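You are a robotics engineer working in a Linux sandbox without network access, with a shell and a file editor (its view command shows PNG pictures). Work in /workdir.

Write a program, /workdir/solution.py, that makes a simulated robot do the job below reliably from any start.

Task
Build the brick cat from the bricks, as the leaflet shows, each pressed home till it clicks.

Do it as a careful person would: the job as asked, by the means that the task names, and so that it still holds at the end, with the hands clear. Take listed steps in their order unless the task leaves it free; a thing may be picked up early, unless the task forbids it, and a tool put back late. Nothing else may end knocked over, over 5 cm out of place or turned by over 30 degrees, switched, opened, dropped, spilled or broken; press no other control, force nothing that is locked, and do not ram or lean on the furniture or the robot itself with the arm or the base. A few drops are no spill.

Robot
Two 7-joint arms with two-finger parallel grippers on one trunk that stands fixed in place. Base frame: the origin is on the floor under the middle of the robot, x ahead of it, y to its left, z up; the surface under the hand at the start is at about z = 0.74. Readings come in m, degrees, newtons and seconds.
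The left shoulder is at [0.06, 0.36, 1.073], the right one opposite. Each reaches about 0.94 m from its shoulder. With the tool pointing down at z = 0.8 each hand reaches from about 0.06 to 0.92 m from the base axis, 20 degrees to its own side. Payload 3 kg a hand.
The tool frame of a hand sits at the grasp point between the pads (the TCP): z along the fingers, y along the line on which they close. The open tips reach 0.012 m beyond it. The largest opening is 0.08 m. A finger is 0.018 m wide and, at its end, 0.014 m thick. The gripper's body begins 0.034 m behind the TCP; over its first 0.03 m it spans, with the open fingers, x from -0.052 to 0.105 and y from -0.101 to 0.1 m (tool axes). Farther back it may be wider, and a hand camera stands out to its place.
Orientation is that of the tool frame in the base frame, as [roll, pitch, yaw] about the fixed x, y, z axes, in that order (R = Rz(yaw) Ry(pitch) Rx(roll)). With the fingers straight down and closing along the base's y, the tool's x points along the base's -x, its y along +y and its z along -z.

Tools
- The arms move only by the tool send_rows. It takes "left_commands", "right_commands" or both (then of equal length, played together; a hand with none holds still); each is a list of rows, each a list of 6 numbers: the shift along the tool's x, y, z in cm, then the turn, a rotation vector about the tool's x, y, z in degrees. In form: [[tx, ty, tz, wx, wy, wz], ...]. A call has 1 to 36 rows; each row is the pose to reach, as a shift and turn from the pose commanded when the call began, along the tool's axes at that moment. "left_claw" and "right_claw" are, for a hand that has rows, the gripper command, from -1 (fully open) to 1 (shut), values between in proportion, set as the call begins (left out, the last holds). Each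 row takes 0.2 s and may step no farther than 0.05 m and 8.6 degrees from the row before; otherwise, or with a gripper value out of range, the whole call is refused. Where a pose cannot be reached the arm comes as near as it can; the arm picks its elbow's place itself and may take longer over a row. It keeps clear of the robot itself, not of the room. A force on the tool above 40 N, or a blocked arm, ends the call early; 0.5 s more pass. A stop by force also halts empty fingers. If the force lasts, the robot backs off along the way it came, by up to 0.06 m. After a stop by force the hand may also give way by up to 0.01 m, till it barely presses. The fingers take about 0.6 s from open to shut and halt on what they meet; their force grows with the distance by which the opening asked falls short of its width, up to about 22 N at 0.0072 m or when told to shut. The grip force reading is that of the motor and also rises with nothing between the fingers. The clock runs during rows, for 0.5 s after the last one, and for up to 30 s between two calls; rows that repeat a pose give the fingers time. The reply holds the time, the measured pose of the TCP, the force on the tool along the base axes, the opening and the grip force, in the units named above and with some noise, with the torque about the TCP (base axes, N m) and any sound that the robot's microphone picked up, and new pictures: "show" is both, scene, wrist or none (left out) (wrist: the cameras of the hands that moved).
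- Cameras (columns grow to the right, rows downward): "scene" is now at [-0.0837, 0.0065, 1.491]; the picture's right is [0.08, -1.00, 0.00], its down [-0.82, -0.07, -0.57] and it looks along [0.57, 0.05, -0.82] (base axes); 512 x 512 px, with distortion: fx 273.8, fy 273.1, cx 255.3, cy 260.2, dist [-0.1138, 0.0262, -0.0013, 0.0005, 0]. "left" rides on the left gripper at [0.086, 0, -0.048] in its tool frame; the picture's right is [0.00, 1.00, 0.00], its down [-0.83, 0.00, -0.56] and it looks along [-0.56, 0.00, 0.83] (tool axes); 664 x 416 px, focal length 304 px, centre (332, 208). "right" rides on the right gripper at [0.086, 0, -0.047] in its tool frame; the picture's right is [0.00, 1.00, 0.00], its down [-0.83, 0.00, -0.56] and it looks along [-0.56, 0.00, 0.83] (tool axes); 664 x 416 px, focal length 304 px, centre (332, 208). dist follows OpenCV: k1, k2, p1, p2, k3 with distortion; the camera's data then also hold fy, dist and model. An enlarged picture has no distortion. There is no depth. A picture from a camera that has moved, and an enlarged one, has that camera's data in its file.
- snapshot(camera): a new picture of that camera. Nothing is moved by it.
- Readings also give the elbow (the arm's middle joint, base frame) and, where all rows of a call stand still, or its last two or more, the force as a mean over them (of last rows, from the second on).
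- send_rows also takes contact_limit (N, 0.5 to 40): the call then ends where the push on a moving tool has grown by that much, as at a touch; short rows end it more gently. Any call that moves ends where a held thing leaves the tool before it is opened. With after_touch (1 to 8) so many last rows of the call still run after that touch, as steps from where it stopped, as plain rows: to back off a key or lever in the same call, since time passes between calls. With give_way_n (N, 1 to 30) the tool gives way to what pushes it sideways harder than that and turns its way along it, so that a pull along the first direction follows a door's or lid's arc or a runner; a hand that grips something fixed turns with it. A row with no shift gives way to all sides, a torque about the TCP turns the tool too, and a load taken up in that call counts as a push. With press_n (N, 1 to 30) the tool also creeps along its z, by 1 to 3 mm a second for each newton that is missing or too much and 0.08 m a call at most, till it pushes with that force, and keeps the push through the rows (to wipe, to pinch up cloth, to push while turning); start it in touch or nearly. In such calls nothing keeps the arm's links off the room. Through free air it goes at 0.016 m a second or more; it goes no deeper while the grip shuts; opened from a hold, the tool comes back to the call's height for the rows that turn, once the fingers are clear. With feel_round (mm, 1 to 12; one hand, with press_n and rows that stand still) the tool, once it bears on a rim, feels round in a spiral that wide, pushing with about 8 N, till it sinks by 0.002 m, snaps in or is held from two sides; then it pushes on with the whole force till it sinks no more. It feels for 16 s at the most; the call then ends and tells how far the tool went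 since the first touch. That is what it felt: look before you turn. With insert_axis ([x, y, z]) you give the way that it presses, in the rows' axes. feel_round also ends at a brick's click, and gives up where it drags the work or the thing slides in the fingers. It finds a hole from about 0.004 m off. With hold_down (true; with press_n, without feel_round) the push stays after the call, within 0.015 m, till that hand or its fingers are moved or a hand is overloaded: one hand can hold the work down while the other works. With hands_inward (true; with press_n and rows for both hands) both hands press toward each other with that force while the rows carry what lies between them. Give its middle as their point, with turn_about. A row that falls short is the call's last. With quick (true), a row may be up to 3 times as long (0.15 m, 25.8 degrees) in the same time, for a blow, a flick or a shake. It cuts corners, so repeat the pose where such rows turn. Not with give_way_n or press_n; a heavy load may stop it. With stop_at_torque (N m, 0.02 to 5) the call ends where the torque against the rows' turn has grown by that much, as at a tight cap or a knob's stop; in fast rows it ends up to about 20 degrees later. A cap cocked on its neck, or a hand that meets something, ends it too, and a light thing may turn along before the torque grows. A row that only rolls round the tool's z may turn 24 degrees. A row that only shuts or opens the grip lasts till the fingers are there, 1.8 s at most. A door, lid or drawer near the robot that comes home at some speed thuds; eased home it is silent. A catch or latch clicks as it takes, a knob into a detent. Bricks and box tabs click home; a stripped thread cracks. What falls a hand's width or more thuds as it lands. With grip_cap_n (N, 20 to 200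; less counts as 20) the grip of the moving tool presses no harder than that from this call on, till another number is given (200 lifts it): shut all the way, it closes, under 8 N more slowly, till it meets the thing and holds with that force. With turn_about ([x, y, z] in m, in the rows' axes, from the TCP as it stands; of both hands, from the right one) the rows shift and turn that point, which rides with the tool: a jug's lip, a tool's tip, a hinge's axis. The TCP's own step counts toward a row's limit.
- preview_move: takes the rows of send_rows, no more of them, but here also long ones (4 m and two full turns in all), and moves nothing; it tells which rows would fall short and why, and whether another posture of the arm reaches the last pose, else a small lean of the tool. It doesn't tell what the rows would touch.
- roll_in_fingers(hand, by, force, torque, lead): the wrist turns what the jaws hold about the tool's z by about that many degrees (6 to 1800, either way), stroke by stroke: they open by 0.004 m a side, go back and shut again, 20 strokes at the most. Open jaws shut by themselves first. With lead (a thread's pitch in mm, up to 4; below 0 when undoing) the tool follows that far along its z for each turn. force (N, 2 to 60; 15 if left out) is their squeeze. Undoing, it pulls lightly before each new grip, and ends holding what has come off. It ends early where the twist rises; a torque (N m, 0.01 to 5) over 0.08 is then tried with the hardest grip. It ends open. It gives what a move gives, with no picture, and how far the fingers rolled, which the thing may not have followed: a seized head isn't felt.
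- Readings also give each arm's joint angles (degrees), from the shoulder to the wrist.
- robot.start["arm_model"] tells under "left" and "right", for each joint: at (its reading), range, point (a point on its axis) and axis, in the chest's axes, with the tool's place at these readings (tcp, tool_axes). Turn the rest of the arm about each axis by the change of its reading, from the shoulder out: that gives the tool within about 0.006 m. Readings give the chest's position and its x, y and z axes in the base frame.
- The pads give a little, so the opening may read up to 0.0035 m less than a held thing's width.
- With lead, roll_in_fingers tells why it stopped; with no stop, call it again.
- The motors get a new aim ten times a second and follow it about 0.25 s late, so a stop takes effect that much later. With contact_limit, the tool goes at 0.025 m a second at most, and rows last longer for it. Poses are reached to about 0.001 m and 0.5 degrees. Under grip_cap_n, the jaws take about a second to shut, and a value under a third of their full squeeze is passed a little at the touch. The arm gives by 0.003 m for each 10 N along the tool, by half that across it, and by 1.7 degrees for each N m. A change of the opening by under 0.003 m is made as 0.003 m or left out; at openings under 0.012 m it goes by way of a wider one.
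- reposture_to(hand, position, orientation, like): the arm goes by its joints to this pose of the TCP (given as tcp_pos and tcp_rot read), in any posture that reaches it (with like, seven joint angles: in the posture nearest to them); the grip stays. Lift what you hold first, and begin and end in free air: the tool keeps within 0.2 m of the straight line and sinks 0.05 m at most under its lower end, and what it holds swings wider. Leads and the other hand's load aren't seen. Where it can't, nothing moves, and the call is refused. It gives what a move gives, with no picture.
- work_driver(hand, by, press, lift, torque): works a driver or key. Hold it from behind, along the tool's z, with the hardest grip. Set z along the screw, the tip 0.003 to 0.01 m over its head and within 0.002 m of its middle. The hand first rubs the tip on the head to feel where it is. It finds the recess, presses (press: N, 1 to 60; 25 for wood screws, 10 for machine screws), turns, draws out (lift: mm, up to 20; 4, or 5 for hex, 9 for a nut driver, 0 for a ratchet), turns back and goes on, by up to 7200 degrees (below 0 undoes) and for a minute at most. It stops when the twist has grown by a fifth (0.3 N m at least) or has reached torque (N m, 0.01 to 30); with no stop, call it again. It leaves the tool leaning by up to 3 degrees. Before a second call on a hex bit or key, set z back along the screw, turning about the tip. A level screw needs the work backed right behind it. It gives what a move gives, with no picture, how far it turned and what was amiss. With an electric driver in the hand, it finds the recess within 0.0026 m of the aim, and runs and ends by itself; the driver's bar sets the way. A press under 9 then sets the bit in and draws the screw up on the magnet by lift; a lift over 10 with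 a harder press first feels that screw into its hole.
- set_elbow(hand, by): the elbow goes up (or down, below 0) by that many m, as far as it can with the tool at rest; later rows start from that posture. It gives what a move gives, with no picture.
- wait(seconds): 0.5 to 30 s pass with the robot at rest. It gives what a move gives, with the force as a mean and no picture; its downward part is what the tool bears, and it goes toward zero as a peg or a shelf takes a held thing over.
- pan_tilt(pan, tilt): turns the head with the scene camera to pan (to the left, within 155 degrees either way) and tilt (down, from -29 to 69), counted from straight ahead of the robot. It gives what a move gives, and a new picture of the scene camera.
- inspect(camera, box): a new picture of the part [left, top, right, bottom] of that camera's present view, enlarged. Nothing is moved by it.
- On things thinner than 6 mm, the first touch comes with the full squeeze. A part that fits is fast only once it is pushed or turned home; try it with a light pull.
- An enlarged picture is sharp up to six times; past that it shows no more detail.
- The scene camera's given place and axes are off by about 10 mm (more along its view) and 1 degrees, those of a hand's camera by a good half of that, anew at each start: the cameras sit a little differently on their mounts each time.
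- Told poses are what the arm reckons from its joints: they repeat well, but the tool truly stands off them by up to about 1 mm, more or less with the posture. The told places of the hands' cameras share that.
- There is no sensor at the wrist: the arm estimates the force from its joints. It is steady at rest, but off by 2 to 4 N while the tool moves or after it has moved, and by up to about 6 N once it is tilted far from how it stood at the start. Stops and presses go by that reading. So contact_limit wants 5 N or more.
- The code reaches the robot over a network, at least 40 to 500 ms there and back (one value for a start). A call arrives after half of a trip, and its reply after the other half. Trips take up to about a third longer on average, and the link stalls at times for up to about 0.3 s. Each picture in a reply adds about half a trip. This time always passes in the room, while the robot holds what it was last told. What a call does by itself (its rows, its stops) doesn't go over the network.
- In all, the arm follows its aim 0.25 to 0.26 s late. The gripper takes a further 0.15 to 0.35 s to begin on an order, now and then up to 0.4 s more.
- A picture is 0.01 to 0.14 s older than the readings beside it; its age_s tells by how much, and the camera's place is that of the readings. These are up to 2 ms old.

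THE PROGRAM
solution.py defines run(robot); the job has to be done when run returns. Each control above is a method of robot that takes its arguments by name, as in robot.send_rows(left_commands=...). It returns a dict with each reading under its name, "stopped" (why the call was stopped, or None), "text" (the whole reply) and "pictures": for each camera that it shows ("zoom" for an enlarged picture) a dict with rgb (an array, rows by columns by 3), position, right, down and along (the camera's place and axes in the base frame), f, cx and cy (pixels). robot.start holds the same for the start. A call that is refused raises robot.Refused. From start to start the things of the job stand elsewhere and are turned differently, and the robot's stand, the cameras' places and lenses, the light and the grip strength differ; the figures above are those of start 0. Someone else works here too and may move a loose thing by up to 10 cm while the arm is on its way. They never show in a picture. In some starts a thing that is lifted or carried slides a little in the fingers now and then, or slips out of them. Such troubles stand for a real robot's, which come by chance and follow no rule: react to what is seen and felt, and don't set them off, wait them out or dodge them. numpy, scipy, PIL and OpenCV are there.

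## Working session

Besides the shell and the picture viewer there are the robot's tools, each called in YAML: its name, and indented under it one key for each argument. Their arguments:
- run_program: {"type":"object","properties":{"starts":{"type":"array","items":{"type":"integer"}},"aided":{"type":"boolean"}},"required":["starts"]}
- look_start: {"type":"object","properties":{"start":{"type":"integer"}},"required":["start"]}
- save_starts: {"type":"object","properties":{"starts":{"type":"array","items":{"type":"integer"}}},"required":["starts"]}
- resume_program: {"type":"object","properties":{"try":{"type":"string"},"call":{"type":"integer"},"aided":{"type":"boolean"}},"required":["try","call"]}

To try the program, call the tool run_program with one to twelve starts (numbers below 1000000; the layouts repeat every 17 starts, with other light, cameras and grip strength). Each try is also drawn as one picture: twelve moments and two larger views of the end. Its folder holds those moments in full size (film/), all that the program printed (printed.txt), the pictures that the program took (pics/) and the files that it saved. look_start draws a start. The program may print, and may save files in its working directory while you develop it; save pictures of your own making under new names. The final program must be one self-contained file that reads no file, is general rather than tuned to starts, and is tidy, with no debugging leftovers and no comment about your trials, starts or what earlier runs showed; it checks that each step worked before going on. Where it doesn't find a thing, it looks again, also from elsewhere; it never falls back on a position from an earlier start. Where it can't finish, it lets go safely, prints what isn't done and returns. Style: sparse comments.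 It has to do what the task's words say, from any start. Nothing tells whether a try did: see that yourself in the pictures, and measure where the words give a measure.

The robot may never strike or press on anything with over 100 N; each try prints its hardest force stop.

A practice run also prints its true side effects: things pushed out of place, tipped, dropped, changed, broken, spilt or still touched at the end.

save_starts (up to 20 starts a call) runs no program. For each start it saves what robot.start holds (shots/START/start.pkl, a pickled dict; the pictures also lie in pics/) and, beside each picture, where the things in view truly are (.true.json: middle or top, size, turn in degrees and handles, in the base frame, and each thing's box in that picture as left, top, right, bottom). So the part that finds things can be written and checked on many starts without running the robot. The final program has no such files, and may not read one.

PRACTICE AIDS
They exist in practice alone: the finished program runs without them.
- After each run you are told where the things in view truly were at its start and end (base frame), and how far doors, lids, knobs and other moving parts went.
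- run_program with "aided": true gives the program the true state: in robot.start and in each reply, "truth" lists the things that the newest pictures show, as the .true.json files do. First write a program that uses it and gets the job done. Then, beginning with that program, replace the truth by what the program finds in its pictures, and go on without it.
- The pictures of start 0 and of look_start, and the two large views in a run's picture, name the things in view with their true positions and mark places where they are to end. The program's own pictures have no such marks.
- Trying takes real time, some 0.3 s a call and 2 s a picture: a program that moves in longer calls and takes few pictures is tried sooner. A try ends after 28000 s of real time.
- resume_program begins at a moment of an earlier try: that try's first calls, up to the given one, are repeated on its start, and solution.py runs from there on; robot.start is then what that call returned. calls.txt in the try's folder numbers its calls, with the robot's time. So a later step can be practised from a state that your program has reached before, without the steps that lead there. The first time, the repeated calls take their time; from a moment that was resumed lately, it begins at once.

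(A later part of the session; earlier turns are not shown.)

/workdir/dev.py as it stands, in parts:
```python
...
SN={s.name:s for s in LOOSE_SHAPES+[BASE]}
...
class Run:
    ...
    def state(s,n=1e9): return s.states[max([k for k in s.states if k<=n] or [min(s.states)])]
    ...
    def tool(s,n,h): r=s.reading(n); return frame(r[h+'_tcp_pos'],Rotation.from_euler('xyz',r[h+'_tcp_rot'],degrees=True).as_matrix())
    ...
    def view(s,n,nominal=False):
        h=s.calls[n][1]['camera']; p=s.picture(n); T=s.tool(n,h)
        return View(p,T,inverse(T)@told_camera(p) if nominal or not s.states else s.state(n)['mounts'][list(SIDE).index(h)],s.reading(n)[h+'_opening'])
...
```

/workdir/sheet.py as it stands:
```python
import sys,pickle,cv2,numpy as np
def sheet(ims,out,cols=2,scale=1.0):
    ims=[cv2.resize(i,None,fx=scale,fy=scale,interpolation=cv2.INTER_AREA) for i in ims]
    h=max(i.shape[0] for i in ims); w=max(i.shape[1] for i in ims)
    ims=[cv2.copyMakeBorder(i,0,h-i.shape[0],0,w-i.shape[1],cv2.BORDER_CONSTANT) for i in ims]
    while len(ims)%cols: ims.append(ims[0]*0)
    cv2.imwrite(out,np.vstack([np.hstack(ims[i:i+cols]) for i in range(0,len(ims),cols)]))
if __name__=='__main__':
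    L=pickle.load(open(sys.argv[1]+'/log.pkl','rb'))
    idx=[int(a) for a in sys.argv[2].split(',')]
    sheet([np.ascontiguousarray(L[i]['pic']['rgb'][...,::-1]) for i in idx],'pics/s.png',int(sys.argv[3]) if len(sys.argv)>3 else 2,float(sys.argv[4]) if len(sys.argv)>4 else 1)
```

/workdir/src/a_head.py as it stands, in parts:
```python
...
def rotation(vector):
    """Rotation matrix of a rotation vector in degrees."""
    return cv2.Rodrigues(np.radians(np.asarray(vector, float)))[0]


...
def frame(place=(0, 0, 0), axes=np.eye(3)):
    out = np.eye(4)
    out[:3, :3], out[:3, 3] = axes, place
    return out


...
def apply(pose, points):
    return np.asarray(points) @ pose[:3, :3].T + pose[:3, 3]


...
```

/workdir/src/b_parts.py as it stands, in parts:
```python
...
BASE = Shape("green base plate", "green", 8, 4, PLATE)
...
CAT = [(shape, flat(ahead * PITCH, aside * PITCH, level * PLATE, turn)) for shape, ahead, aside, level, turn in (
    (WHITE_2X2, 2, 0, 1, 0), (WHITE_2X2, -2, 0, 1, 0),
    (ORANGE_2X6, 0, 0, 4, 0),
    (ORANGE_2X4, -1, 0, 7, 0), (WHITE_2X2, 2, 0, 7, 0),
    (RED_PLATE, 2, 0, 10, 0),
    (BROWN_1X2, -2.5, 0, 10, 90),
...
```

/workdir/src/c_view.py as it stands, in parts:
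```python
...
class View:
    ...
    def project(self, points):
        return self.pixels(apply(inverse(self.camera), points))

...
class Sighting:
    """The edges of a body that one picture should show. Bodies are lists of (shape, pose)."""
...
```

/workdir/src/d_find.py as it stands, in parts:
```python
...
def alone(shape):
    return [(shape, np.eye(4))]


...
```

```bash
cd /workdir; cat src/c_view.py src/g_table.py
```

```text
# ---------------------------------------------------------------- pictures and model fitting

def told_camera(picture):
    axes = np.c_[picture["right"], picture["down"], picture["along"]]
    return frame(picture["position"], Rotation.from_matrix(axes).as_matrix())


class View:
    """One picture of a hand's camera, with the pose of that hand and the fingers that stand in view."""

    def __init__(self, picture, tool, mount, opening):
        self.tool, self.camera = tool, tool @ mount
        self.fingers = [(solid, tool) for solid in finger_solids(opening, 1.5 * MM)]
        self.focal, self.centre = picture["f"], np.array([picture["cx"], picture["cy"]]) - 0.5
        self.rgb = np.asarray(picture["rgb"], np.float32)
        self.size = np.array(self.rgb.shape[1::-1])
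        self.smooth = cv2.GaussianBlur(self.rgb, (0, 0), 0.7)
        self._edge_maps = {}

    def colours(self):
        return colour_masks(self)

    def pixels(self, local):
        """Pixels of points given in the camera's own frame."""
        return local[..., :2] / np.maximum(local[..., 2:], 5 * MM) * self.focal + self.centre

    def project(self, points):
        return self.pixels(apply(inverse(self.camera), points))

    def inside(self, pixels, border=3):
        return ((pixels >= border) & (pixels < self.size - border)).all(axis=-1)

    def hidden(self, points, blockers):
        hidden = np.zeros(len(points), bool)
        for shape, at in itertools.chain(blockers, self.fingers):
            back = inverse(at)
            hidden[~hidden] = shape.hides(apply(back, points[~hidden]), apply(back, self.camera[:3, 3]))
        return hidden

    def on_level(self, pixels, z):
        rays = np.c_[(np.atleast_2d(pixels) - self.centre) / self.focal, np.ones(len(np.atleast_2d(pixels)))]
        rays = rays @ self.camera[:3, :3].T
        return self.camera[:3, 3] + rays * (z - self.camera[2, 3]) / np.minimum(rays[:, 2:], -1e-3)

    def normals(self, local, ways):
        run = self.pixels(local + 0.1 * MM * ways) - self.pixels(local)
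        run /= np.linalg.norm(run, axis=-1, keepdims=True) + 1e-12
        return np.stack([-run[..., 1], run[..., 0]], axis=-1)

    def edge_map(self, spread):
        """Edge strength, levelled against the local contrast, with twice the edge's angle as its phase."""
        spread = round(2 ** (round(2 * np.log2(max(spread, 0.5))) / 2), 2)
        if spread not in self._edge_maps:
            image = cv2.GaussianBlur(self.smooth, (0, 0), max(0.3, 0.3 * spread))
            gx, gy = (cv2.Scharr(image, cv2.CV_32F, *order) / 32 for order in ((1, 0), (0, 1)))
            power = (gx * gx + gy * gy).sum(axis=2)
            level = 0.5 * power + cv2.GaussianBlur(power, (0, 0), 2 + spread) + 2.5 * np.median(power) + 0.5
            parts = np.dstack([(gx * gx - gy * gy).sum(axis=2) / level, 2 * (gx * gy).sum(axis=2) / level])
            parts = cv2.GaussianBlur(parts, (0, 0), 0.6 * spread)
            parts[[0, -1]] = parts[:, [0, -1]] = 0
            self._edge_maps[spread] = parts[..., 0] + 1j * parts[..., 1]
        return self._edge_maps[spread]

    def support(self, local, normals, spread):
        """How well the picture's edges bear out each model point, from about -1 to 1."""
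        at = np.clip(np.rint(self.pixels(local)), 0, self.size - 1).astype(int)
        phase = (normals[..., 0] - 1j * normals[..., 1]) ** 2
        return (self.edge_map(spread)[at[..., 1], at[..., 0]] * phase).real

    def find_edges(self, pixels, normals, reach):
        """The offset along each normal to the likeliest edge, and how distinct that edge is."""
        steps = np.arange(-np.ceil(2.5 * reach) - 2, np.ceil(2.5 * reach) + 2.1, 0.5, dtype=np.float32)
        profile = 0
        for aside in (-1.2, 0, 1.2):
            at = (pixels + aside * normals[:, ::-1] * (1, -1))[:, None] + steps[:, None] * normals[:, None]
            profile = profile + cv2.remap(self.smooth, at.astype(np.float32), None, cv2.INTER_LINEAR,
                                          borderMode=cv2.BORDER_REPLICATE) / 3
        slope = np.linalg.norm(profile[:, 2:] - profile[:, :-2], axis=2)
        mid, before, after, steps = slope[:, 1:-1], slope[:, :-2], slope[:, 2:], steps[2:-2]
        strength = mid / (mid + 0.5 * mid.max(axis=1, keepdims=True) + 4)
        merit = strength * np.exp(-0.5 * (steps / reach) ** 2) * ((mid >= before) & (mid > after))
        best = (np.arange(len(mid)), merit.argmax(axis=1))
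        bend = np.minimum(before[best] - 2 * mid[best] + after[best], -1e-6)
        offset = steps[best[1]] + 0.5 * np.clip(0.5 * (before[best] - after[best]) / bend, -0.5, 0.5)
        return offset, (merit[best] > 0) * mid[best] ** 2 / (mid[best] ** 2 + 36)


class Sighting:
    """The edges of a body that one picture should show. Bodies are lists of (shape, pose)."""

    def __init__(self, view, body, pose, blockers=()):
        self.view = view
        points = np.vstack([apply(at, shape.points) for shape, at in body])
        ways = np.vstack([shape.ways @ at[:3, :3].T for shape, at in body])
        world, eye = apply(pose, points), view.camera[:3, 3]
        seen = view.inside(view.project(world))
        seen[seen] = ~view.hidden(world[seen], [(shape, pose @ at) for shape, at in body] + list(blockers))
        self.points, self.ways = points[seen], ways[seen]
        self.scale = view.focal * MM / max(norm(world[seen].mean(axis=0) - eye), 0.02) if seen.any() else 1.0

    def scores(self, poses, spread, most=None):
        """Mean edge support for each of many poses of the body in the base frame; spread in mm."""
        if not len(self.points):
            return np.zeros(len(poses))
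        pick = np.linspace(0, len(self.points) - 1, min(most or len(self.points), len(self.points))).astype(int)
        points, ways = self.points[pick].astype(np.float32), self.ways[pick].astype(np.float32)
        poses = (inverse(self.view.camera) @ np.asarray(poses)).astype(np.float32)
        out = []
        for chunk in np.array_split(poses, len(poses) // 500 + 1):
            axes = chunk[:, :3, :3].transpose(0, 2, 1)
            local = points @ axes + chunk[:, None, :3, 3]
            normals = self.view.normals(local, ways @ axes)
            out.append(self.view.support(local, normals, spread * self.scale).mean(axis=1))
        return np.concatenate(out)

    def score(self, pose):
        return float(self.scores([pose], 0.25)[0])


def fit(sightings, placer, sigmas, reaches=(0.9, 0.6, 0.4, 0.3, 0.2, 0.2)):
    """Moves models onto the pictures' edges.

    placer(x) gives each sighting's body in its camera's frame, sigmas how far each x may stray
    from zero, and reaches how far (mm) each round searches. Returns x and its standard errors.
    """
    sigmas = np.asarray(sigmas, float)
    x, normal = np.zeros(len(sigmas)), np.diag(sigmas ** -2.0)
    for reach in reaches:
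        poses = placer(x)
        varied = [placer(x + 0.01 * unit) for unit in np.eye(len(x))]
        normal, pull = np.diag(sigmas ** -2.0), -x / sigmas ** 2
        for i, sight in enumerate(sightings):
            if len(sight.points) < 5:
                continue
            view, local = sight.view, apply(poses[i], sight.points)
            pixels, normals = view.pixels(local), view.normals(local, sight.ways @ poses[i][:3, :3].T)
            within = max(reach * sight.scale, 0.8)
            offset, weight = view.find_edges(pixels, normals, within)
            weight = weight * view.inside(pixels) / (1 + (offset / within) ** 2) ** 2
            weight /= 1.0 + (0.3 * sight.scale) ** 2
            rates = np.stack([((view.pixels(apply(other[i], sight.points)) - pixels) * normals).sum(axis=1)
                              for other in varied], axis=1) / 0.01
            normal += rates.T @ (rates * weight[:, None])
            pull += rates.T @ (offset * weight)
        x += np.linalg.solve(normal, pull)
    return x, np.sqrt(np.diag(np.linalg.inv(normal)))


def spread_of(*ranges):
    """All combinations of the values from -limit to limit, for each (limit, step)."""
    axes = [np.arange(-round(limit / step), round(limit / step) + 1.0) * step for limit, step in ranges]
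    return np.stack(np.meshgrid(*axes, indexing="ij"), axis=-1).reshape(-1, len(axes))


def slid(pose, moves):
    """The pose slid by each row of (x mm, y mm, z mm, yaw) along the base axes."""
    out = np.tile(pose, (len(moves), 1, 1))
    out[:, :3, :3] = Rotation.from_euler("z", moves[:, 3:], degrees=True).as_matrix() @ pose[:3, :3]
    out[:, :3, 3] += moves[:, :3] * MM
    return out


# ---------------------------------------------------------------- keeping track of the table

TABLE_HEIGHT = 0.74
# Lookouts are camera places with the tool's heading and lean; y and heading are mirrored for the right hand.
LOOKOUTS = [(0.59, 0.17, 1.0, 0, -14), (0.69, 0.2, 1.0, 0, -8), (0.66, 0.04, 0.96, 0, -8), (0.6, 0.33, 0.96, 0, -12),
            (0.72, 0.3, 0.94, 0, 0), (0.54, 0.06, 0.96, 0, -14), (0.68, 0.24, 0.98, -70, -10), (0.66, 0.06, 1.0, 60, -10)]
CALIBRATION_VIEWS = [(40, 0, 0.17), (-25, 20, 0.2), (-90, 0, 0.15), (-140, 0, 0.17)]


def fit_mount(cameras, plates, table, table_sigma):
    """The camera's offset from its told mount that makes all views of the plate agree."""
    rough = cameras[0] @ plates[0]

    def plate(x):
        return flat(*rough[:2, 3] + x[6:8] * MM, table + x[8] * MM, yaw_of(rough) + x[9])

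    def misfits(x):
        gaps = [inverse(plate(x)) @ camera @ nudge(x[:6]) @ seen for camera, seen in zip(cameras, plates)]
        return np.r_[np.ravel([np.r_[gap[:3, 3] / MM / 0.4, turn_of(gap) / 0.15] for gap in gaps]),
                     x[:3] / 10, x[3:6], x[8] / table_sigma]

    result = least_squares(misfits, np.zeros(10))
    return nudge(result.x[:6]), plate(result.x), np.abs(result.fun).max()


class Bench:
    """The table as far as it is known, and the arms' ways over it."""

    def __init__(self, robot):
        self.arms = [Arm(robot, name) for name in SIDE]
        self.table = TABLE_HEIGHT
        self.base = self.leaflet = None
        self.done = 0
        self.loose = []

    def cat(self, steps=None):
        return alone(BASE) + CAT[:self.done if steps is None else steps]

    def fixtures(self, base=None, steps=None):
        base = self.base if base is None else base
        built = [(shape, base @ at) for shape, at in self.cat(steps)] if base is not None else []
        return built + [(LEAFLET, self.leaflet)] * (self.leaflet is not None)

    def things(self, but=None):
        things = self.fixtures() + [(piece.shape, piece.pose) for piece in self.loose if piece is not but]
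        return things[1:] if but and but.shape is BASE else things

    def room(self, but=None):
        return Room(self.table, self.things(but))

    def travel(self, arm, goal, opening=None):
        """Takes a hand and its load to the goal by the lowest clear way; the other hand makes room first."""
        for other in self.arms:
            if other is not arm and goal is not arm.home and norm(other.tool[:3, 3] - other.home[:3, 3]) > 0.02:
                self.travel(other, other.home)
        room, width = self.room(), max(opening or 0, arm.opening)
        ends = [arm.tool, goal]
        for rise, back in sorted(itertools.product(np.arange(0, 0.2, 0.015), (0, 0.06)), key=sum):
            height = max(end[2, 3] for end in ends) + rise
            high = [shifted(end, (0, 0, height - end[2, 3])) for end in ends]
            if back:
                high[1:1] = [shifted(end, (-back, 0, 0)) for end in high]
            poses = [high[0]] + [pose for leg in itertools.pairwise(high) for pose in arm.between(*leg, 0.015, 6)]
            if all(room.clearance(pose, width, arm.held) > 8 * MM for pose in poses):
                way = [pose for last, pose in itertools.pairwise([arm.tool, *high, goal]) if not np.allclose(last, pose)]
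                return arm.go(*way or [goal], step=0.03 if arm.held else 0.04, opening=opening)
        raise Trouble("there is no clear way for the hand")

    def lookouts(self, count=None):
        """Takes the hands to their lookouts in turn, the two main ones of each first."""
        turns = [(arm, lookout) for part in (LOOKOUTS[:2], LOOKOUTS[2:count]) for arm in self.arms for lookout in part]
        for arm, (x, y, z, heading, lean) in turns:
            pose = arm.facing(np.array([x, y * arm.side, z]), heading * arm.side, lean, 0)
            if arm.slack(pose) > 0 and self.room().clearance(pose, FULL_OPENING) > 0.015:
                self.travel(arm, pose, FULL_OPENING)
                yield arm, arm.look()

    def get_bearings(self):
        """Finds the leaflet and the base plate roughly, then measures how the cameras really sit."""
        views = []
        for arm in self.arms:
            self.travel(arm, arm.facing(np.array([0.55, 0.12 * arm.side, 1.04]), 0, 0, 0), FULL_OPENING)
            views.append(arm.look())
        self.leaflet = find_leaflet(views, self.table)[0]
        for view in itertools.chain(views, (view for _, view in self.lookouts())):
            if (pose := find_base(view, self.cat(), self.table, deep=18)) is not None:
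                self.base = flat(*pose[:2, 3], self.table, yaw_of(pose))
                break
        else:
            raise Trouble("the base plate is not to be seen")
        for arm, table_sigma in zip(self.arms[::-1], (4, 1)):
            self.calibrate(arm, table_sigma)
        for arm, view in zip(self.arms, views):
            view.camera = view.tool @ arm.mount
        self.leaflet = find_leaflet(views, self.table)[0]

    def calibrate(self, arm, table_sigma):
        for attempt in range(3):
            cameras, plates = [], []
            for heading, lean, distance in CALIBRATION_VIEWS:
                for nearer in np.arange(0.01, 0.1, 0.015):
                    aim = self.base[:3, 3] - nearer * rotation((0, 0, arm.bearing(self.base[:3, 3])))[:, 0]
                    pose = arm.facing(aim, (heading + 10 * attempt) * arm.side, lean, distance)
                    if arm.slack(pose) > 15 * MM and self.room().clearance(pose, FULL_OPENING) > 0.025:
                        break
                else:
                    continue
                self.travel(arm, pose)
                view = arm.look()
                if (plate := find_base(view, self.cat(), self.table, deep=18, last=self.base)) is not None:
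                    plate, _ = refine([view], self.cat(), plate, (), (5, 5, 5, 2, 2, 2))
                    self.base = flat(*plate[:2, 3], self.table, yaw_of(plate))
                    cameras.append(view.camera)
                    plates.append(inverse(view.camera) @ plate)
            if len(plates) > 2:
                offset, plate, misfit = fit_mount(cameras, plates, self.table, table_sigma)
                if misfit < 4:
                    arm.mount, self.base, self.table = arm.mount @ offset, plate, plate[2, 3]
                    return
        raise Trouble(f"the {arm.name} camera's views of the base plate do not agree")

    def wanted(self):
        return [shape for shape, _ in CAT[self.done:]]

    def missing(self):
        return [shape for shape in set(self.wanted())
                if sum(piece.shape is shape for piece in self.loose) < self.wanted().count(shape)]

    def take_stock(self, arm, view, region=WORK_AREA):
        """Brings the list of loose parts up to date with a view; what is new is checked on an enlarged picture."""
        fixtures, shapes = self.fixtures(), [shape for shape in LOOSE_SHAPES if shape in self.wanted()]
        for piece in [piece for piece in self.loose if in_full_view(view, piece, fixtures)]:
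            piece.pose, score, _ = settle(view, alone(piece.shape), piece.pose, self.things(piece))
            if score < 0.27:
                self.loose.remove(piece)
        for piece in find_pieces(view, shapes, self.table, region, fixtures):
            if in_full_view(view, piece, fixtures) and not any(piece.matches(other) for other in self.loose):
                reach = piece.shape.size[:2].max() / 2 + 0.025
                close = arm.zoom(view, piece.place + spread_of((reach, reach), (reach, reach), (0, 1)) + 0.01 * UP)
                around = [(middle - reach, middle + reach) for middle in piece.place[:2]]
                for found in find_pieces(close, shapes, self.table, around, fixtures, [piece]):
                    if found.overlaps(piece) and found.score > 0.36:
                        self.loose = [other for other in self.loose if not other.overlaps(found)] + [found]

    def survey(self):
        """Looks over the table until every part that is still wanted has been seen."""
        for arm, view in self.lookouts():
            self.take_stock(arm, view)
            if not self.missing():
                return
```

```bash
cd /workdir; cat src/d_find.py; cat dev.py; cat ed.py
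```

```text
# ---------------------------------------------------------------- finding things

WORK_AREA = ((0.45, 1.02), (-0.5, 0.55))
NOSE_HEADING = -90


@dataclass(eq=False)
class Piece:
    shape: Shape
    pose: np.ndarray
    score: float = 0.0
    weight: float = 0.0

    @property
    def place(self):
        return self.pose[:3, 3]

    def matches(self, other):
        turn = wrap(yaw_of(self.pose) - yaw_of(other.pose), self.shape.period)
        return self.shape is other.shape and norm(self.place - other.place) < 4 * MM and abs(turn) < 8

    def overlaps(self, other, by=2 * MM):
        return any(a.shape.hull.distance(apply(inverse(a.pose) @ b.pose, b.shape.inner)).min() < -by
                   for a, b in ((self, other), (other, self)))


def colour_masks(view):
    red, green, blue = cv2.GaussianBlur(view.rgb, (0, 0), 1.2).transpose(2, 0, 1)
    total = red + green + blue + 18
    warmth, tint = (red - blue) / total, (green - (red + blue) / 2) / total
    masks = {"green": tint > 0.11,
             "red": (warmth > 0.17) & (-tint > 0.32 * warmth),
             "orange": (warmth > 0.15) & (-tint <= 0.32 * warmth) & (tint < 0.08),
             "pink": (tint < -0.012) & (warmth <= 0.22) & (-tint > 0.45 * warmth) & (warmth > -0.03) & (total > 150)}
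    masks["white"] = ~np.any(list(masks.values()), axis=0) & (warmth > -0.045)
    masks["brown"] = masks["orange"] | (masks["white"] & (total < 120))
    return masks


def silhouette(view, shape, pose, grow=0):
    mask = np.zeros(view.rgb.shape[:2], np.uint8)
    outline = cv2.convexHull(np.clip(view.project(apply(pose, shape.hull.corners)), -3000, 3000).astype(np.int32))
    cv2.fillConvexPoly(mask, outline, 1)
    if grow:
        cv2.polylines(mask, [outline], True, 1, 2 * int(grow) + 1)
    return mask > 0


def has_colour(view, shape, pose):
    inside = silhouette(view, shape, pose)
    if inside.sum() < 30:
        return False
    share = view.colours[shape.colour][inside].mean()
    if shape.colour in ("white", "brown"):
        around = silhouette(view, shape, pose, 0.6 * np.sqrt(inside.sum())) & ~inside
        light = view.rgb.mean(axis=2)
        pale = np.percentile(light[inside], 70) > 0.72 * np.median(light[around])
        plain = view.colours["orange"][inside].mean() < 0.45
        return share > 0.25 and (pale and plain) == (shape.colour == "white")
    return share > 0.25


def alone(shape):
    return [(shape, np.eye(4))]


def search(view, body, pose, blockers, stages, deep=0):
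    """The best match near the pose. Stages are (mm, step, degrees, step); deep is how far off the camera may be."""
    for far, step, turn, turn_step in stages:
        moves = spread_of((far, step), (far, step), (min(deep, 3 * far), 3 * step), (turn, turn_step))
        ray = pose[:3, 3] - view.camera[:3, 3]
        moves[:, :2] += moves[:, 2:3] * ray[:2] / ray[2]
        poses = slid(pose, moves)
        pose = poses[Sighting(view, body, pose, blockers).scores(poses, 0.7 * step, 200).argmax()]
    return pose


def settle(view, body, pose, blockers=(), stages=((3, 1, 6, 2),)):
    """Finds a body that stands on the table near the pose. Returns its pose, score and number of edge points."""
    pose = search(view, body, pose, blockers, stages)
    sight, back = Sighting(view, body, pose, blockers), inverse(view.camera)
    x, _ = fit([sight], lambda x: [back @ slid(pose, x[None])[0]], (3, 3, 0.3, 5), (0.8, 0.5, 0.3, 0.3))
    found = slid(pose, x[None])[0]
    return shifted(found, -x[2] * MM * UP), sight.score(found), len(sight.points)


def refine(views, body, pose, blockers, sigmas):
    """Fits all six ways in which a body may be off. Returns its pose and score."""
    sights = [Sighting(view, body, pose, blockers) for view in views]
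    backs = [inverse(view.camera) @ pose for view in views]
    x, _ = fit(sights, lambda x: [back @ nudge(x) for back in backs], sigmas)
    return pose @ nudge(x), max(sight.score(pose @ nudge(x)) for sight in sights)


def in_full_view(view, piece, blockers):
    """Whether the piece and a strip round it are to be seen."""
    half = piece.shape.size[:2] / 2 + 6 * MM
    rim = apply(piece.pose, [(i * half[0], j * half[1], z) for i in (-1, 0, 1) for j in (-1, 0, 1)
                             for z in (0, piece.shape.top)])
    return view.inside(view.project(rim)).all() and not view.hidden(rim, blockers).any()


def stud_map(view, z, region, step):
    """How much each point of a level grid looks like the top of a stud."""
    xs, ys = (np.arange(low, high, step) for low, high in region)
    grid = np.stack([*np.meshgrid(xs, ys, indexing="ij"), np.full((len(xs), len(ys)), z)], axis=-1)
    pixels, back = view.project(grid), inverse(view.camera)
    at = np.clip(pixels, 0, view.size - 1).astype(int)
    spread = 0.35 * step * view.focal / max(view.camera[2, 3] - z, 0.05) / 1.2
    busy = cv2.blur(np.abs(view.edge_map(spread)), (7, 7))
    worth = view.inside(pixels) & (busy[at[..., 1], at[..., 0]] > 0.12)
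    ring = BROWN_SLOPE.points[:, 2] > BRICK + MM
    points = (BROWN_SLOPE.points[ring] - (*BROWN_SLOPE.studs[0], BROWN_SLOPE.top))
    local = apply(back, grid[worth][:, None] + points).astype(np.float32)
    normals = view.normals(local, (BROWN_SLOPE.ways[ring] @ back[:3, :3].T).astype(np.float32))
    out = np.zeros(grid.shape[:2], np.float32)
    out[worth] = view.support(local, normals, spread).mean(axis=1)
    return out


def peaks(image, size, least, most):
    tops = np.argwhere((image >= cv2.dilate(image, np.ones((size, size)))) & (image > least))
    return tops[np.argsort(-image[tuple(tops.T)])[:most]]


def stud_guesses(view, shapes, table, region, step=1.25 * MM):
    """Poses at which a shape's pattern of studs fits the picture."""
    maps = {top: cv2.dilate(stud_map(view, table + top, region, step), np.ones((2, 2)))
            for top in {shape.top for shape in shapes}}
    corner = np.array([region[0][0], region[1][0]])
    for shape in shapes:
        studs = maps[shape.top]
        spots = np.argwhere(studs > 0.12)
        if not len(spots):
            continue
        padded = np.pad(studs, 110)
        yaws = np.arange(0, min(shape.period, 180), min(12, 0.12 / norm(shape.size[:2] / 2)))
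        best, best_yaw = np.zeros_like(studs), np.zeros_like(studs)
        for yaw in yaws if len(shape.studs) > 1 else [0]:
            offsets = shape.studs - shape.studs.mean(axis=0)
            offsets = np.rint(offsets @ rotation((0, 0, yaw))[:2, :2].T / step).astype(int)
            total = sum(padded[110 + i:110 + i + studs.shape[0], 110 + j:110 + j + studs.shape[1]] for i, j in offsets)
            best_yaw[total > best], best = yaw, np.maximum(best, total)
        colour = cv2.blur(view.colours[shape.colour].astype(np.float32), (15, 15))
        tops = peaks(best / len(shape.studs), 9, 0.15, 400)
        places = np.c_[corner + (tops - 0.5) * step, np.full(len(tops), table + shape.height)]
        at = np.clip(view.project(places), 0, view.size - 1).astype(int)
        for top, place in itertools.compress(zip(tops, places), colour[at[:, 1], at[:, 0]] > 0.03):
            turns = np.arange(0, 360, 6) if shape.sloped else best_yaw[tuple(top)] + np.array([0, -5, 5, -10, 10])
            yield shape, [flat(*place[:2], table, yaw) @ flat(*-shape.studs.mean(axis=0), 0) for yaw in turns]


def colour_patches(view, colour, z, areas):
    """Rough poses of the patches of a colour at height z whose size in square mm lies within the limits."""
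    mask = cv2.morphologyEx(view.colours[colour].astype(np.uint8), cv2.MORPH_OPEN, np.ones((3, 3)))
    mask = cv2.morphologyEx(mask, cv2.MORPH_CLOSE, np.ones((5, 5)))
    for outline in cv2.findContours(mask, cv2.RETR_EXTERNAL, cv2.CHAIN_APPROX_SIMPLE)[0]:
        middle, sides, yaw = cv2.minAreaRect((view.on_level(outline[:, 0], z)[:, :2] / MM).astype(np.float32))
        if areas[0] < sides[0] * sides[1] < areas[1]:
            yield flat(*np.array(middle) * MM, z, yaw + 90 * (sides[0] < sides[1]))


def on_same_studs(piece, shapes):
    """The other readings of a piece's studs: other parts, or the same one a row further."""
    for shape, turn in itertools.product(shapes, (0, 90, 180, 270)):
        if shape.top == piece.shape.top and len(shape.studs) and turn < shape.period:
            studs = shape.studs @ rotation((0, 0, turn))[:2, :2].T
            shifts, shared = np.unique((piece.shape.studs[:, None] - studs).reshape(-1, 2).round(5) + 0.0,
                                       axis=0, return_counts=True)
            for shift in shifts[shared >= 0.66 * min(len(studs), len(piece.shape.studs))]:
                yield shape, piece.pose @ flat(*shift, 0, turn)


def find_pieces(view, shapes, table, region, known=(), likely=()):
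    """All parts of these shapes that stand upright on the table. Known things are (shape, pose)."""
    def is_free(pose):
        inside = all(low < value < high for value, (low, high) in zip(pose[:3, 3], region))
        return inside and not view.hidden(apply(pose, [(0, 0, 5 * MM), (0, 0, 15 * MM)]), known).all()

    def tried(guesses):
        for shape, pose, stages in guesses:
            pose, score, count = settle(view, alone(shape), pose, known, stages)
            if score > 0.3 and count > 0.3 * len(shape.points) and has_colour(view, shape, pose):
                yield Piece(shape, pose, score, (score - 0.22) * count)

    rough = list(likely)
    for shape, poses in stud_guesses(view, [shape for shape in shapes if len(shape.studs)], table, region):
        if is_free(poses[0]):
            sights = [Sighting(view, alone(shape), pose, known) for pose in poses[::10]]
            scores = np.concatenate([sight.scores(poses[10 * i:10 * i + 10], 0.8) for i, sight in enumerate(sights)])
            if scores.max() > 0.15:
                rough.append(Piece(shape, poses[scores.argmax()], scores.max()))
    rough.sort(key=lambda piece: -piece.score)
    guesses = [(shape, piece.pose, ((2, 1, 6, 3),)) for shape in shapes
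               for piece in [piece for piece in rough if piece.shape is shape][:12]]
    if PINK_TILE in shapes:
        patches = [shifted(pose, -PLATE * UP) for pose in colour_patches(view, "pink", table + PLATE, (100, 3000))]
        guesses += [(PINK_TILE, pose @ flat(0, 0, 0, turn), ((8, 2, 30, 6), (2, 1, 6, 3)))
                    for pose in patches if is_free(pose) for turn in (0, 60, 120)]
    found = sift(tried(guesses))
    others = [(shape, pose, ()) for piece in found for shape, pose in on_same_studs(piece, shapes)
              if Sighting(view, alone(shape), pose, known).scores([pose], 0.4)[0] > 0.5 * piece.score]
    return sift(found + list(tried(others)))


def sift(pieces):
    """Of pieces that take up the same room, keeps the one with the most evidence."""
    kept = []
    for piece in sorted(pieces, key=lambda piece: -piece.weight):
        if not any(piece.overlaps(other) for other in kept):
            kept.append(piece)
    return kept


def find_base(view, body, table, blockers=(), deep=0, last=None):
    """The pose of the base plate with what is built on it, wherever it lies in the view; or None."""
    patches = [pose @ flat(0, 0, -PLATE) for pose in colour_patches(view, "green", table + PLATE, (1500, 16000))
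               if all(low < value < high for value, (low, high) in zip(pose[:3, 3], WORK_AREA))]
    best, most = None, 0.0
    for guess in [last] * (last is not None) + patches:
        pose = search(view, alone(BASE), guess, blockers, ((18, 2, 12, 3), (2, 0.7, 2, 0.7)), deep)
        for turn, cell in itertools.product((0, 90, 180, 270)[:2 * len(body)], spread_of((2, 1), (2, 1), (0, 1))):
            moved = pose @ flat(*cell * PITCH, turn)
            sight = Sighting(view, body, moved, blockers)
            score = sight.scores([moved], 0.5)[0]
            if score > 0.33 and len(sight.points) > 300 and (weight := (score - 0.25) * len(sight.points)) > most:
                best, most = moved, weight
    if best is not None and len(body) == 1:
        return best @ flat(0, 0, 0, 180 * (abs(wrap(yaw_of(best) - NOSE_HEADING)) > 90))
    return best


def find_leaflet(views, table):
    """The pose of the leaflet, which faces the robot from behind the bricks, and how well it fits."""
    pose = flat(0.94, 0, table, -90)
    for far, wide, step, turn, turn_step in ((180, 280, 10, 36, 3), (12, 12, 3, 3, 1), (3, 3, 1, 1, 0.5)):
        poses = slid(pose, spread_of((far, step), (wide, step), (0, 1), (turn, turn_step)))
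        scores = 0
        for view in views:
            sight = Sighting(view, alone(LEAFLET), pose)
            sight.points, sight.ways = LEAFLET.points, LEAFLET.ways
            sight.scale = view.focal * MM / norm(pose[:3, 3] - view.camera[:3, 3])
            scores = scores + sight.scores(poses, 0.6 * step, 130 if step > 5 else None) / len(views)
        pose = poses[scores.argmax()]
    return pose, float(scores.max())
import pickle,glob,sys,time,json,os
exec(''.join(open(f).read() for f in sorted(glob.glob('/workdir/src/*.py'))))
from sheet import sheet
np.set_printoptions(precision=2,suppress=True,linewidth=170)
def pp(P): return f'({P[0,3]*1e3:.1f},{P[1,3]*1e3:.1f},{P[2,3]*1e3:.1f}|{yaw_of(P):.1f})'
SN={s.name:s for s in LOOSE_SHAPES+[BASE]}
def draw(view,items,k=1,gain=1.0):
    im=cv2.resize(np.clip(view.rgb[...,::-1]*gain,0,255).astype(np.uint8),None,fx=k,fy=k,interpolation=cv2.INTER_CUBIC)
    for j,(s,pose) in enumerate(items):
        for u,v in view.project(apply(pose,s.points)): cv2.circle(im,(int(((u+.5)*k-.5)*16),int(((v+.5)*k-.5)*16)),12,[(255,0,255),(0,255,255),(255,255,0)][j%3],-1,cv2.LINE_AA,4)
    return im
def wire(im,view,solids,at,col=(0,255,0)):
    for s in solids:
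        for a,b in s.edges(): cv2.line(im,*[tuple(int(q) for q in view.project(apply(at,z))) for z in (a,b)],col)
class Run:
    def __init__(s,name):
        s.dir=glob.glob(f'/workdir/runs/{name}')[0]; d=pickle.load(open(s.dir+'/log.pkl','rb')); s.calls,s.states=d['calls'],d['states']; s.first=min(s.calls)
    def state(s,n=1e9): return s.states[max([k for k in s.states if k<=n] or [min(s.states)])]
    def reading(s,n):
        while 'left_tcp_pos' not in s.calls[n][2]: n-=1
        return s.calls[n][2]
    def tool(s,n,h): r=s.reading(n); return frame(r[h+'_tcp_pos'],Rotation.from_euler('xyz',r[h+'_tcp_rot'],degrees=True).as_matrix())
    def picture(s,n):
        (k,p),=s.calls[n][2]['pictures'].items(); fs=sorted(glob.glob(s.dir+'/pics/*.png'),key=lambda f:int(os.path.basename(f).split('_')[0])); f=fs[s.pics().index(n)-len(s.pics())]; assert k in os.path.basename(f)
        return dict(p,rgb=cv2.imread(f)[...,::-1])
    def view(s,n,nominal=False):
        h=s.calls[n][1]['camera']; p=s.picture(n); T=s.tool(n,h)
        return View(p,T,inverse(T)@told_camera(p) if nominal or not s.states else s.state(n)['mounts'][list(SIDE).index(h)],s.reading(n)[h+'_opening'])
    def pics(s,kind=None): return [n for n,c in s.calls.items() if c[0] in ((kind,) if kind else ('snapshot','inspect'))]
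SH={'green base plate':BASE,'white two-by-two brick':WHITE_2X2,'white one-by-two brick':WHITE_1X2,'orange two-by-six brick':ORANGE_2X6,'orange two-by-four brick':ORANGE_2X4,'orange two-by-three brick':ORANGE_2X3,'red two-by-two building plate':RED_PLATE,'brown one-by-two brick':BROWN_1X2,'brown one-by-two sloped brick':BROWN_SLOPE,'pink one-by-two building tile':PINK_TILE}
def layout(s,z=.74):
    T={}
    for c in ('scene','left','right'):
        for t in json.load(open(f'/workdir/shots/{s%17}/pics/000_{c}.true.json'))['things']: T[t['name'],tuple(t['centre'])]=t
    lf=json.load(open('/workdir/leaflets.json'))[str(s%17)]
    return [Piece(SH[t['name']],flat(*t['centre'][:2],z,t['yaw'])) for t in T.values() if t['name'] in SH], flat(lf[0],lf[1],z,lf[2])@flat(0,-.0965,0)
def sub(f,*pairs):
    f='/workdir/src/'+f+'.py' if '.' not in f else f
    s=open(f).read()
    for a,b in zip(pairs[::2],pairs[1::2]):
        assert s.count(a)==1,(f,a,s.count(a)); s=s.replace(a,b)
    open(f,'w').write(s)
def cut(f,a,b,new):
    f='/workdir/src/'+f+'.py' if '.' not in f else f
    s=open(f).read(); assert s.count(a)==1,(a,s.count(a)); i=s.index(a); j=s.index(b,i) if b else len(s)
    open(f,'w').write(s[:i]+new+s[j:])
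```

```bash
cd /workdir; cat > t6.py <<'E'
from dev import *
R=Run('013_start5')
def show(h,a,b):
    C=R.tool(a,h)
    for n in range(a+1,b+1):
        name,kw,r=R.calls[n]
        if name!='send_rows' or h+'_commands' not in kw: continue
        row=np.array(kw[h+'_commands'][-1]); C=C@frame(row[:3]/100,rotation(row[3:]))
        e=Rotation.from_matrix(C[:3,:3]).as_euler('xyz',degrees=True)
        print(n,'cmd',C[:3,3]*1e3,e%360,'meas',np.array(r[h+'_tcp_pos'])*1e3,np.array(r[h+'_tcp_rot'])%360,r[h+'_joint angles'],r[h+'_wrist_force'])
for h,a,b in (('left',80,86),('right',106,112),('right',133,139),('left',161,167),('left',188,194),('right',215,221),('left',266,272)): show(h,a,b); print()
E
python t6.py
```

```text
81 cmd [709.71  -1.63 773.13] [180.19   0.39 342.54] meas [709.3  -1.4 773.2] [180.3   0.6 342.4] [16.2, 60.3, 18.5, 71.6, -20.7, 51.9, -158.7] [-1.1, 0.1, 0.6]
82 cmd [710.13  -1.87 773.07] [180.08   0.18 342.68] meas [709.2  -1.4 773.2] [180.4   0.2 342.9] [16.3, 60.0, 18.2, 72.2, -20.9, 51.2, -158.0] [-1.2, -0.3, 0.6]
83 cmd [710.64  -2.1  773.  ] [179.86   0.37 342.31] meas [710.5  -2.4 772.4] [180.3   0.6 342.4] [16.3, 60.7, 18.5, 71.0, -20.7, 52.1, -158.8] [-1.3, -0.5, 0.8]
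84 cmd [709.86  -1.33 773.73] [179.75   0.16 342.45] meas [709.4  -1.  773.2] [180.    0.  342.4] [15.9, 59.9, 18.5, 72.7, -20.8, 50.6, -158.6] [-0.7, -0.9, 0.9]
85 cmd [710.17  -1.96 773.66] [179.94   0.55 342.59] meas [709.5  -2.1 773.4] [180.3   0.6 342.9] [16.3, 60.4, 18.4, 71.5, -20.6, 52.0, -158.3] [-1.6, -1.6, 0.7]
86 cmd [710.39  -1.5  773.39] [179.83   0.33 342.23] meas [709.6  -2.  773.3] [180.3   0.6 342.4] [16.2, 60.4, 18.5, 71.5, -20.7, 52.0, -158.7] [-1.6, -2.1, 0.2]

107 cmd [701.2  -32.13 788.26] [180.33 359.77 252.27] meas [700.9 -31.5 788.4] [180.2   0.1 252.2] [8.4, 55.1, 24.0, 81.6, -26.5, 48.6, -31.3] [0.8, -0.3, -0.3]
108 cmd [701.5  -32.76 788.13] [180.46 359.45 252.35] meas [701.1 -32.6 788.3] [180.4 359.7 252.2] [8.7, 55.1, 23.8, 81.5, -26.7, 49.0, -31.1] [0.6, -0.1, 0.4]
109 cmd [701.6  -32.28 788.09] [180.39 359.52 252.42] meas [701.1 -31.2 788.2] [180.4 359.7 252.2] [8.8, 55.1, 23.8, 81.4, -26.7, 49.0, -31.0] [0.7, -0.1, 0.3]
110 cmd [701.7  -33.21 788.16] [180.33 359.59 252.49] meas [701.1 -32.6 788. ] [180.4 359.7 252.2] [8.7, 55.1, 23.8, 81.5, -26.7, 49.0, -31.1] [0.9, 0.4, 0.0]
111 cmd [701.8  -32.74 788.42] [180.26 359.66 252.56] meas [701.  -32.6 788. ] [180.4 359.7 252.2] [8.7, 55.1, 23.8, 81.5, -26.7, 49.0, -31.1] [0.8, 0.2, 0.2]
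112 cmd [701.99 -32.26 788.68] [180.19 359.74 252.64] meas [701.8 -32.  788.9] [180.  359.8 252.5] [8.5, 55.3, 24.1, 81.1, -26.4, 49.4, -31.8] [0.2, 0.6, 0.1]

134 cmd [707.03 -17.18 812.52] [179.72   0.04 252.5 ] meas [706.6 -17.4 812.4] [179.6   0.3 252.6] [10.0, 54.5, 24.0, 78.4, -24.1, 52.2, -32.8] [0.5, -0.2, 1.0]
135 cmd [707.45 -16.97 812.64] [179.85 359.77 252.4 ] meas [707.2 -17.1 812.5] [179.8 359.9 252.1] [10.4, 54.7, 23.6, 77.8, -24.2, 52.7, -32.2] [0.4, -0.6, 0.6]
136 cmd [707.28 -17.05 812.66] [179.77 359.91 252.79] meas [706.3 -17.6 812.7] [179.8 359.9 252.6] [10.3, 54.5, 23.7, 78.1, -24.3, 52.6, -32.6] [0.1, 0.0, 0.1]
137 cmd [708.   -16.63 812.48] [179.7    0.05 252.69] meas [707.4 -16.4 812.6] [179.6   0.3 252.6] [10.2, 54.8, 23.9, 77.9, -24.0, 52.4, -32.9] [0.5, 0.1, -0.4]
138 cmd [707.63 -17.42 812.4 ] [179.82 359.78 252.59] meas [707.6 -17.3 812.6] [179.8 359.9 252.6] [10.4, 54.7, 23.7, 77.8, -24.3, 52.8, -32.7] [1.0, -0.2, -0.5]
139 cmd [707.05 -17.3  812.32] [179.75 359.92 252.49] meas [706.7 -17.3 812.1] [179.8 359.9 252.6] [10.4, 54.6, 23.7, 78.0, -24.3, 52.6, -32.6] [1.4, -0.2, -0.8]

162 cmd [691.53 -64.84 811.69] [179.69   0.44 252.99] meas [692.1 -64.5 811.5] [179.5   0.6 253.4] [28.6, 58.7, 8.3, 66.1, -9.0, 56.5, 111.3] [-0.6, -1.1, 0.8]
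163 cmd [691.56 -63.27 811.87] [179.87   0.29 252.59] meas [691.9 -62.7 811.7] [180.    0.7 252.9] [28.5, 58.0, 8.2, 67.3, -9.3, 55.5, 111.0] [-0.1, -2.3, 0.7]
164 cmd [691.78 -63.5  811.85] [179.56   0.03 252.68] meas [691.9 -63.6 811.6] [179.5   0.6 252.9] [28.5, 58.5, 8.3, 66.3, -9.0, 56.4, 110.8] [-0.9, -1.4, 0.8]
165 cmd [692.   -62.82 811.93] [179.74 359.87 252.77] meas [692.7 -62.4 811.7] [179.7   0.1 252.9] [28.1, 58.3, 8.5, 66.8, -8.8, 55.7, 110.5] [-1.3, -1.8, 0.0]
166 cmd [691.42 -63.35 811.92] [179.73   0.22 252.87] meas [692.  -63.5 811.4] [179.5   0.6 252.9] [28.5, 58.5, 8.3, 66.3, -9.0, 56.3, 110.8] [0.0, -0.3, 0.3]
167 cmd [691.54 -62.78 812.2 ] [179.91   0.06 252.96] meas [691.9 -62.6 811.9] [180.    0.4 253.2] [28.4, 58.0, 8.2, 67.5, -9.0, 55.3, 111.1] [-0.8, 0.0, 0.2]

189 cmd [692.3  -62.25 824.33] [180.23   0.01  72.83] meas [692.  -62.  824.4] [180.5   0.1  72.9] [12.0, 62.8, 34.9, 65.9, -35.1, 61.7, -58.7] [0.4, 0.3, 1.2]
190 cmd [692.6  -62.5  824.26] [179.96 359.93  72.77] meas [692.  -62.  824.4] [180.  359.9  72.9] [12.0, 62.5, 34.8, 66.6, -35.4, 61.0, -58.4] [0.4, 0.8, 1.7]
191 cmd [692.9  -62.75 824.2 ] [180.18   0.04  72.7 ] meas [692.7 -62.3 824.7] [180.  359.9  72.9] [12.1, 62.7, 34.7, 66.2, -35.3, 61.2, -58.5] [-0.3, 0.8, 0.4]
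192 cmd [692.49 -62.71 823.83] [180.41   0.15  72.63] meas [692.9 -62.2 823.6] [180.5   0.1  72.4] [12.1, 63.1, 34.9, 65.5, -35.1, 61.8, -59.3] [-0.3, -0.2, 0.8]
193 cmd [691.89 -62.76 824.56] [180.14   0.07  73.07] meas [691.8 -62.4 824.7] [180.  359.9  72.9] [12.0, 62.5, 34.7, 66.6, -35.3, 61.0, -58.4] [-0.7, -0.5, 1.2]
194 cmd [692.39 -62.61 824.19] [180.37   0.18  73.  ] meas [691.8 -62.4 824.6] [180.5   0.1  72.9] [12.1, 62.8, 34.9, 65.9, -35.0, 61.7, -58.7] [-0.9, -0.6, 1.8]

216 cmd [716.15   6.09 830.99] [179.91 359.77 253.03] meas [715.7   6.6 831.5] [179.9 359.9 252.7] [7.8, 59.1, 32.3, 70.5, -32.2, 59.4, -29.0] [0.4, -0.1, -0.5]
217 cmd [716.61   5.59 830.47] [179.93 359.64 253.37] meas [715.8   5.8 831.4] [180.  359.4 253.2] [8.0, 59.1, 32.1, 70.3, -32.5, 59.8, -29.4] [0.6, 0.0, -0.2]
218 cmd [716.96   5.88 830.06] [179.84   0.01 253.2 ] meas [716.9   5.7 830.3] [179.9 359.9 253.2] [7.8, 59.3, 32.3, 70.3, -32.3, 59.4, -29.7] [1.5, -0.5, -0.3]
219 cmd [716.21   6.27 830.75] [179.86 359.87 253.04] meas [716.1   6.7 831.2] [179.9 359.9 252.7] [7.9, 59.2, 32.2, 70.4, -32.2, 59.4, -29.1] [1.2, -0.8, -0.2]
220 cmd [716.26   5.66 830.53] [179.87 359.74 253.37] meas [716.3   5.7 831.5] [179.9 359.9 253.2] [7.7, 59.1, 32.3, 70.5, -32.2, 59.4, -29.6] [1.2, -0.6, -0.6]
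221 cmd [716.11   6.05 830.02] [179.89 359.61 253.21] meas [716.2   5.7 831.2] [180.  359.4 253.2] [8.1, 59.2, 32.1, 70.1, -32.4, 59.9, -29.5] [1.7, 0.4, 0.0]

267 cmd [717.86   5.28 851.67] [179.85 359.68 162.4 ] meas [718.4   5.5 851.7] [179.9 359.9 162.3] [20.6, 51.4, 11.0, 73.6, -10.5, 56.1, 15.8] [0.4, -0.4, -0.9]
268 cmd [717.32   5.05 851.65] [179.8  359.47 162.51] meas [718.4   5.6 851.7] [179.7 359.5 162.4] [20.7, 51.7, 11.0, 72.9, -10.5, 56.9, 15.7] [0.5, -0.4, -0.7]
269 cmd [716.78   4.73 851.62] [179.95 359.65 162.52] meas [717.7   4.4 851.6] [179.7 359.5 162.4] [20.7, 51.7, 11.0, 73.0, -10.5, 56.8, 15.8] [0.2, -0.3, -1.3]
270 cmd [716.94   5.61 851.69] [180.1  359.84 162.52] meas [717.6   5.7 851.6] [180.2 359.7 162.4] [20.4, 51.4, 11.2, 73.7, -10.3, 56.2, 15.6] [0.2, -0.3, -1.1]
271 cmd [717.2    5.19 851.76] [179.74 359.82 162.53] meas [717.5   5.6 851.6] [179.5   0.  162.4] [20.8, 51.3, 10.8, 73.8, -10.8, 56.0, 16.0] [-0.4, -1.0, -0.9]
272 cmd [717.56   4.87 851.83] [180.09 359.5  162.53] meas [718.3   4.7 852.5] [179.7 359.5 162.3] [20.7, 51.7, 11.0, 72.8, -10.5, 56.9, 15.8] [-0.9, -1.1, -0.3]
```

```bash
cd /workdir
head -c 900 shots/5/pics/000_right.true.json; echo; cat > t6.py <<'E'
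from dev import *
R=Run('013_start5')
ims=[]
for n in (213,214,222,223):
    print(n,R.calls[n][0])
for a,done in ((213,6),(222,6)):
    vs=[R.view(a),R.view(a+1)]; st=R.state(a+12 if a==213 else a); base=R.states[221]['base']; held=R.states[221]['held'][1]
    items=[(s,base@at) for s,at in alone(BASE)+CAT[:done]]+[(SN[held[0]],vs[0].tool@held[1])]
    row=[]
    for v in vs:
        im=cv2.resize(np.clip(v.rgb[...,::-1],0,255).astype(np.uint8),(900,564),interpolation=cv2.INTER_CUBIC); k=900/v.size[0]
        for body,pose,bl,col in ((alone(BASE)+CAT[:done],base,[items[-1]],(255,0,255)),(alone(items[-1][0]),items[-1][1],[],(0,255,255))):
            s=Sighting(v,body,pose,bl)
            for u,w in v.project(apply(pose,s.points)): cv2.circle(im,(int(((u+.5)*k-.5)*16),int(((w+.5)*k-.5)*16)),12,col,-1,cv2.LINE_AA,4)
        row.append(im)
    ims.append(np.hstack(row))
cv2.imwrite('pics/a.png',np.vstack(ims))
E
python t6.py
```

```text
{"time_s": 0.0, "things": [{"name": "green base plate", "centre": [0.701, -0.032, 0.745], "size": [0.128, 0.064, 0.011], "yaw": -108.0, "tilt": 0, "foot_top_z": [0.74, 0.751], "box": [378, 175, 506, 249]}, {"name": "white two-by-two brick", "centre": [0.735, -0.147, 0.752], "size": [0.032, 0.032, 0.023], "yaw": 106.0, "tilt": 0, "foot_top_z": [0.74, 0.763], "box": [323, 223, 356, 258]}, {"name": "white two-by-two brick", "centre": [0.601, 0.071, 0.752], "size": [0.032, 0.032, 0.023], "yaw": 63.0, "tilt": 0, "foot_top_z": [0.74, 0.763], "box": [542, 109, 606, 159]}, {"name": "orange two-by-six brick", "centre": [0.788, -0.158, 0.752], "size": [0.096, 0.032, 0.023], "yaw": 90.0, "tilt": 0, "foot_top_z": [0.74, 0.763], "box": [292, 258, 369, 287]}, {"name": "orange two-by-four brick", "centre": [0.591, -0.242, 0.752], "size": [0.064, 0.032, 0.023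], "yaw": 111.0, "tilt": 0, "foot_top_z": [0.
213 snapshot
214 inspect
222 snapshot
223 inspect
```

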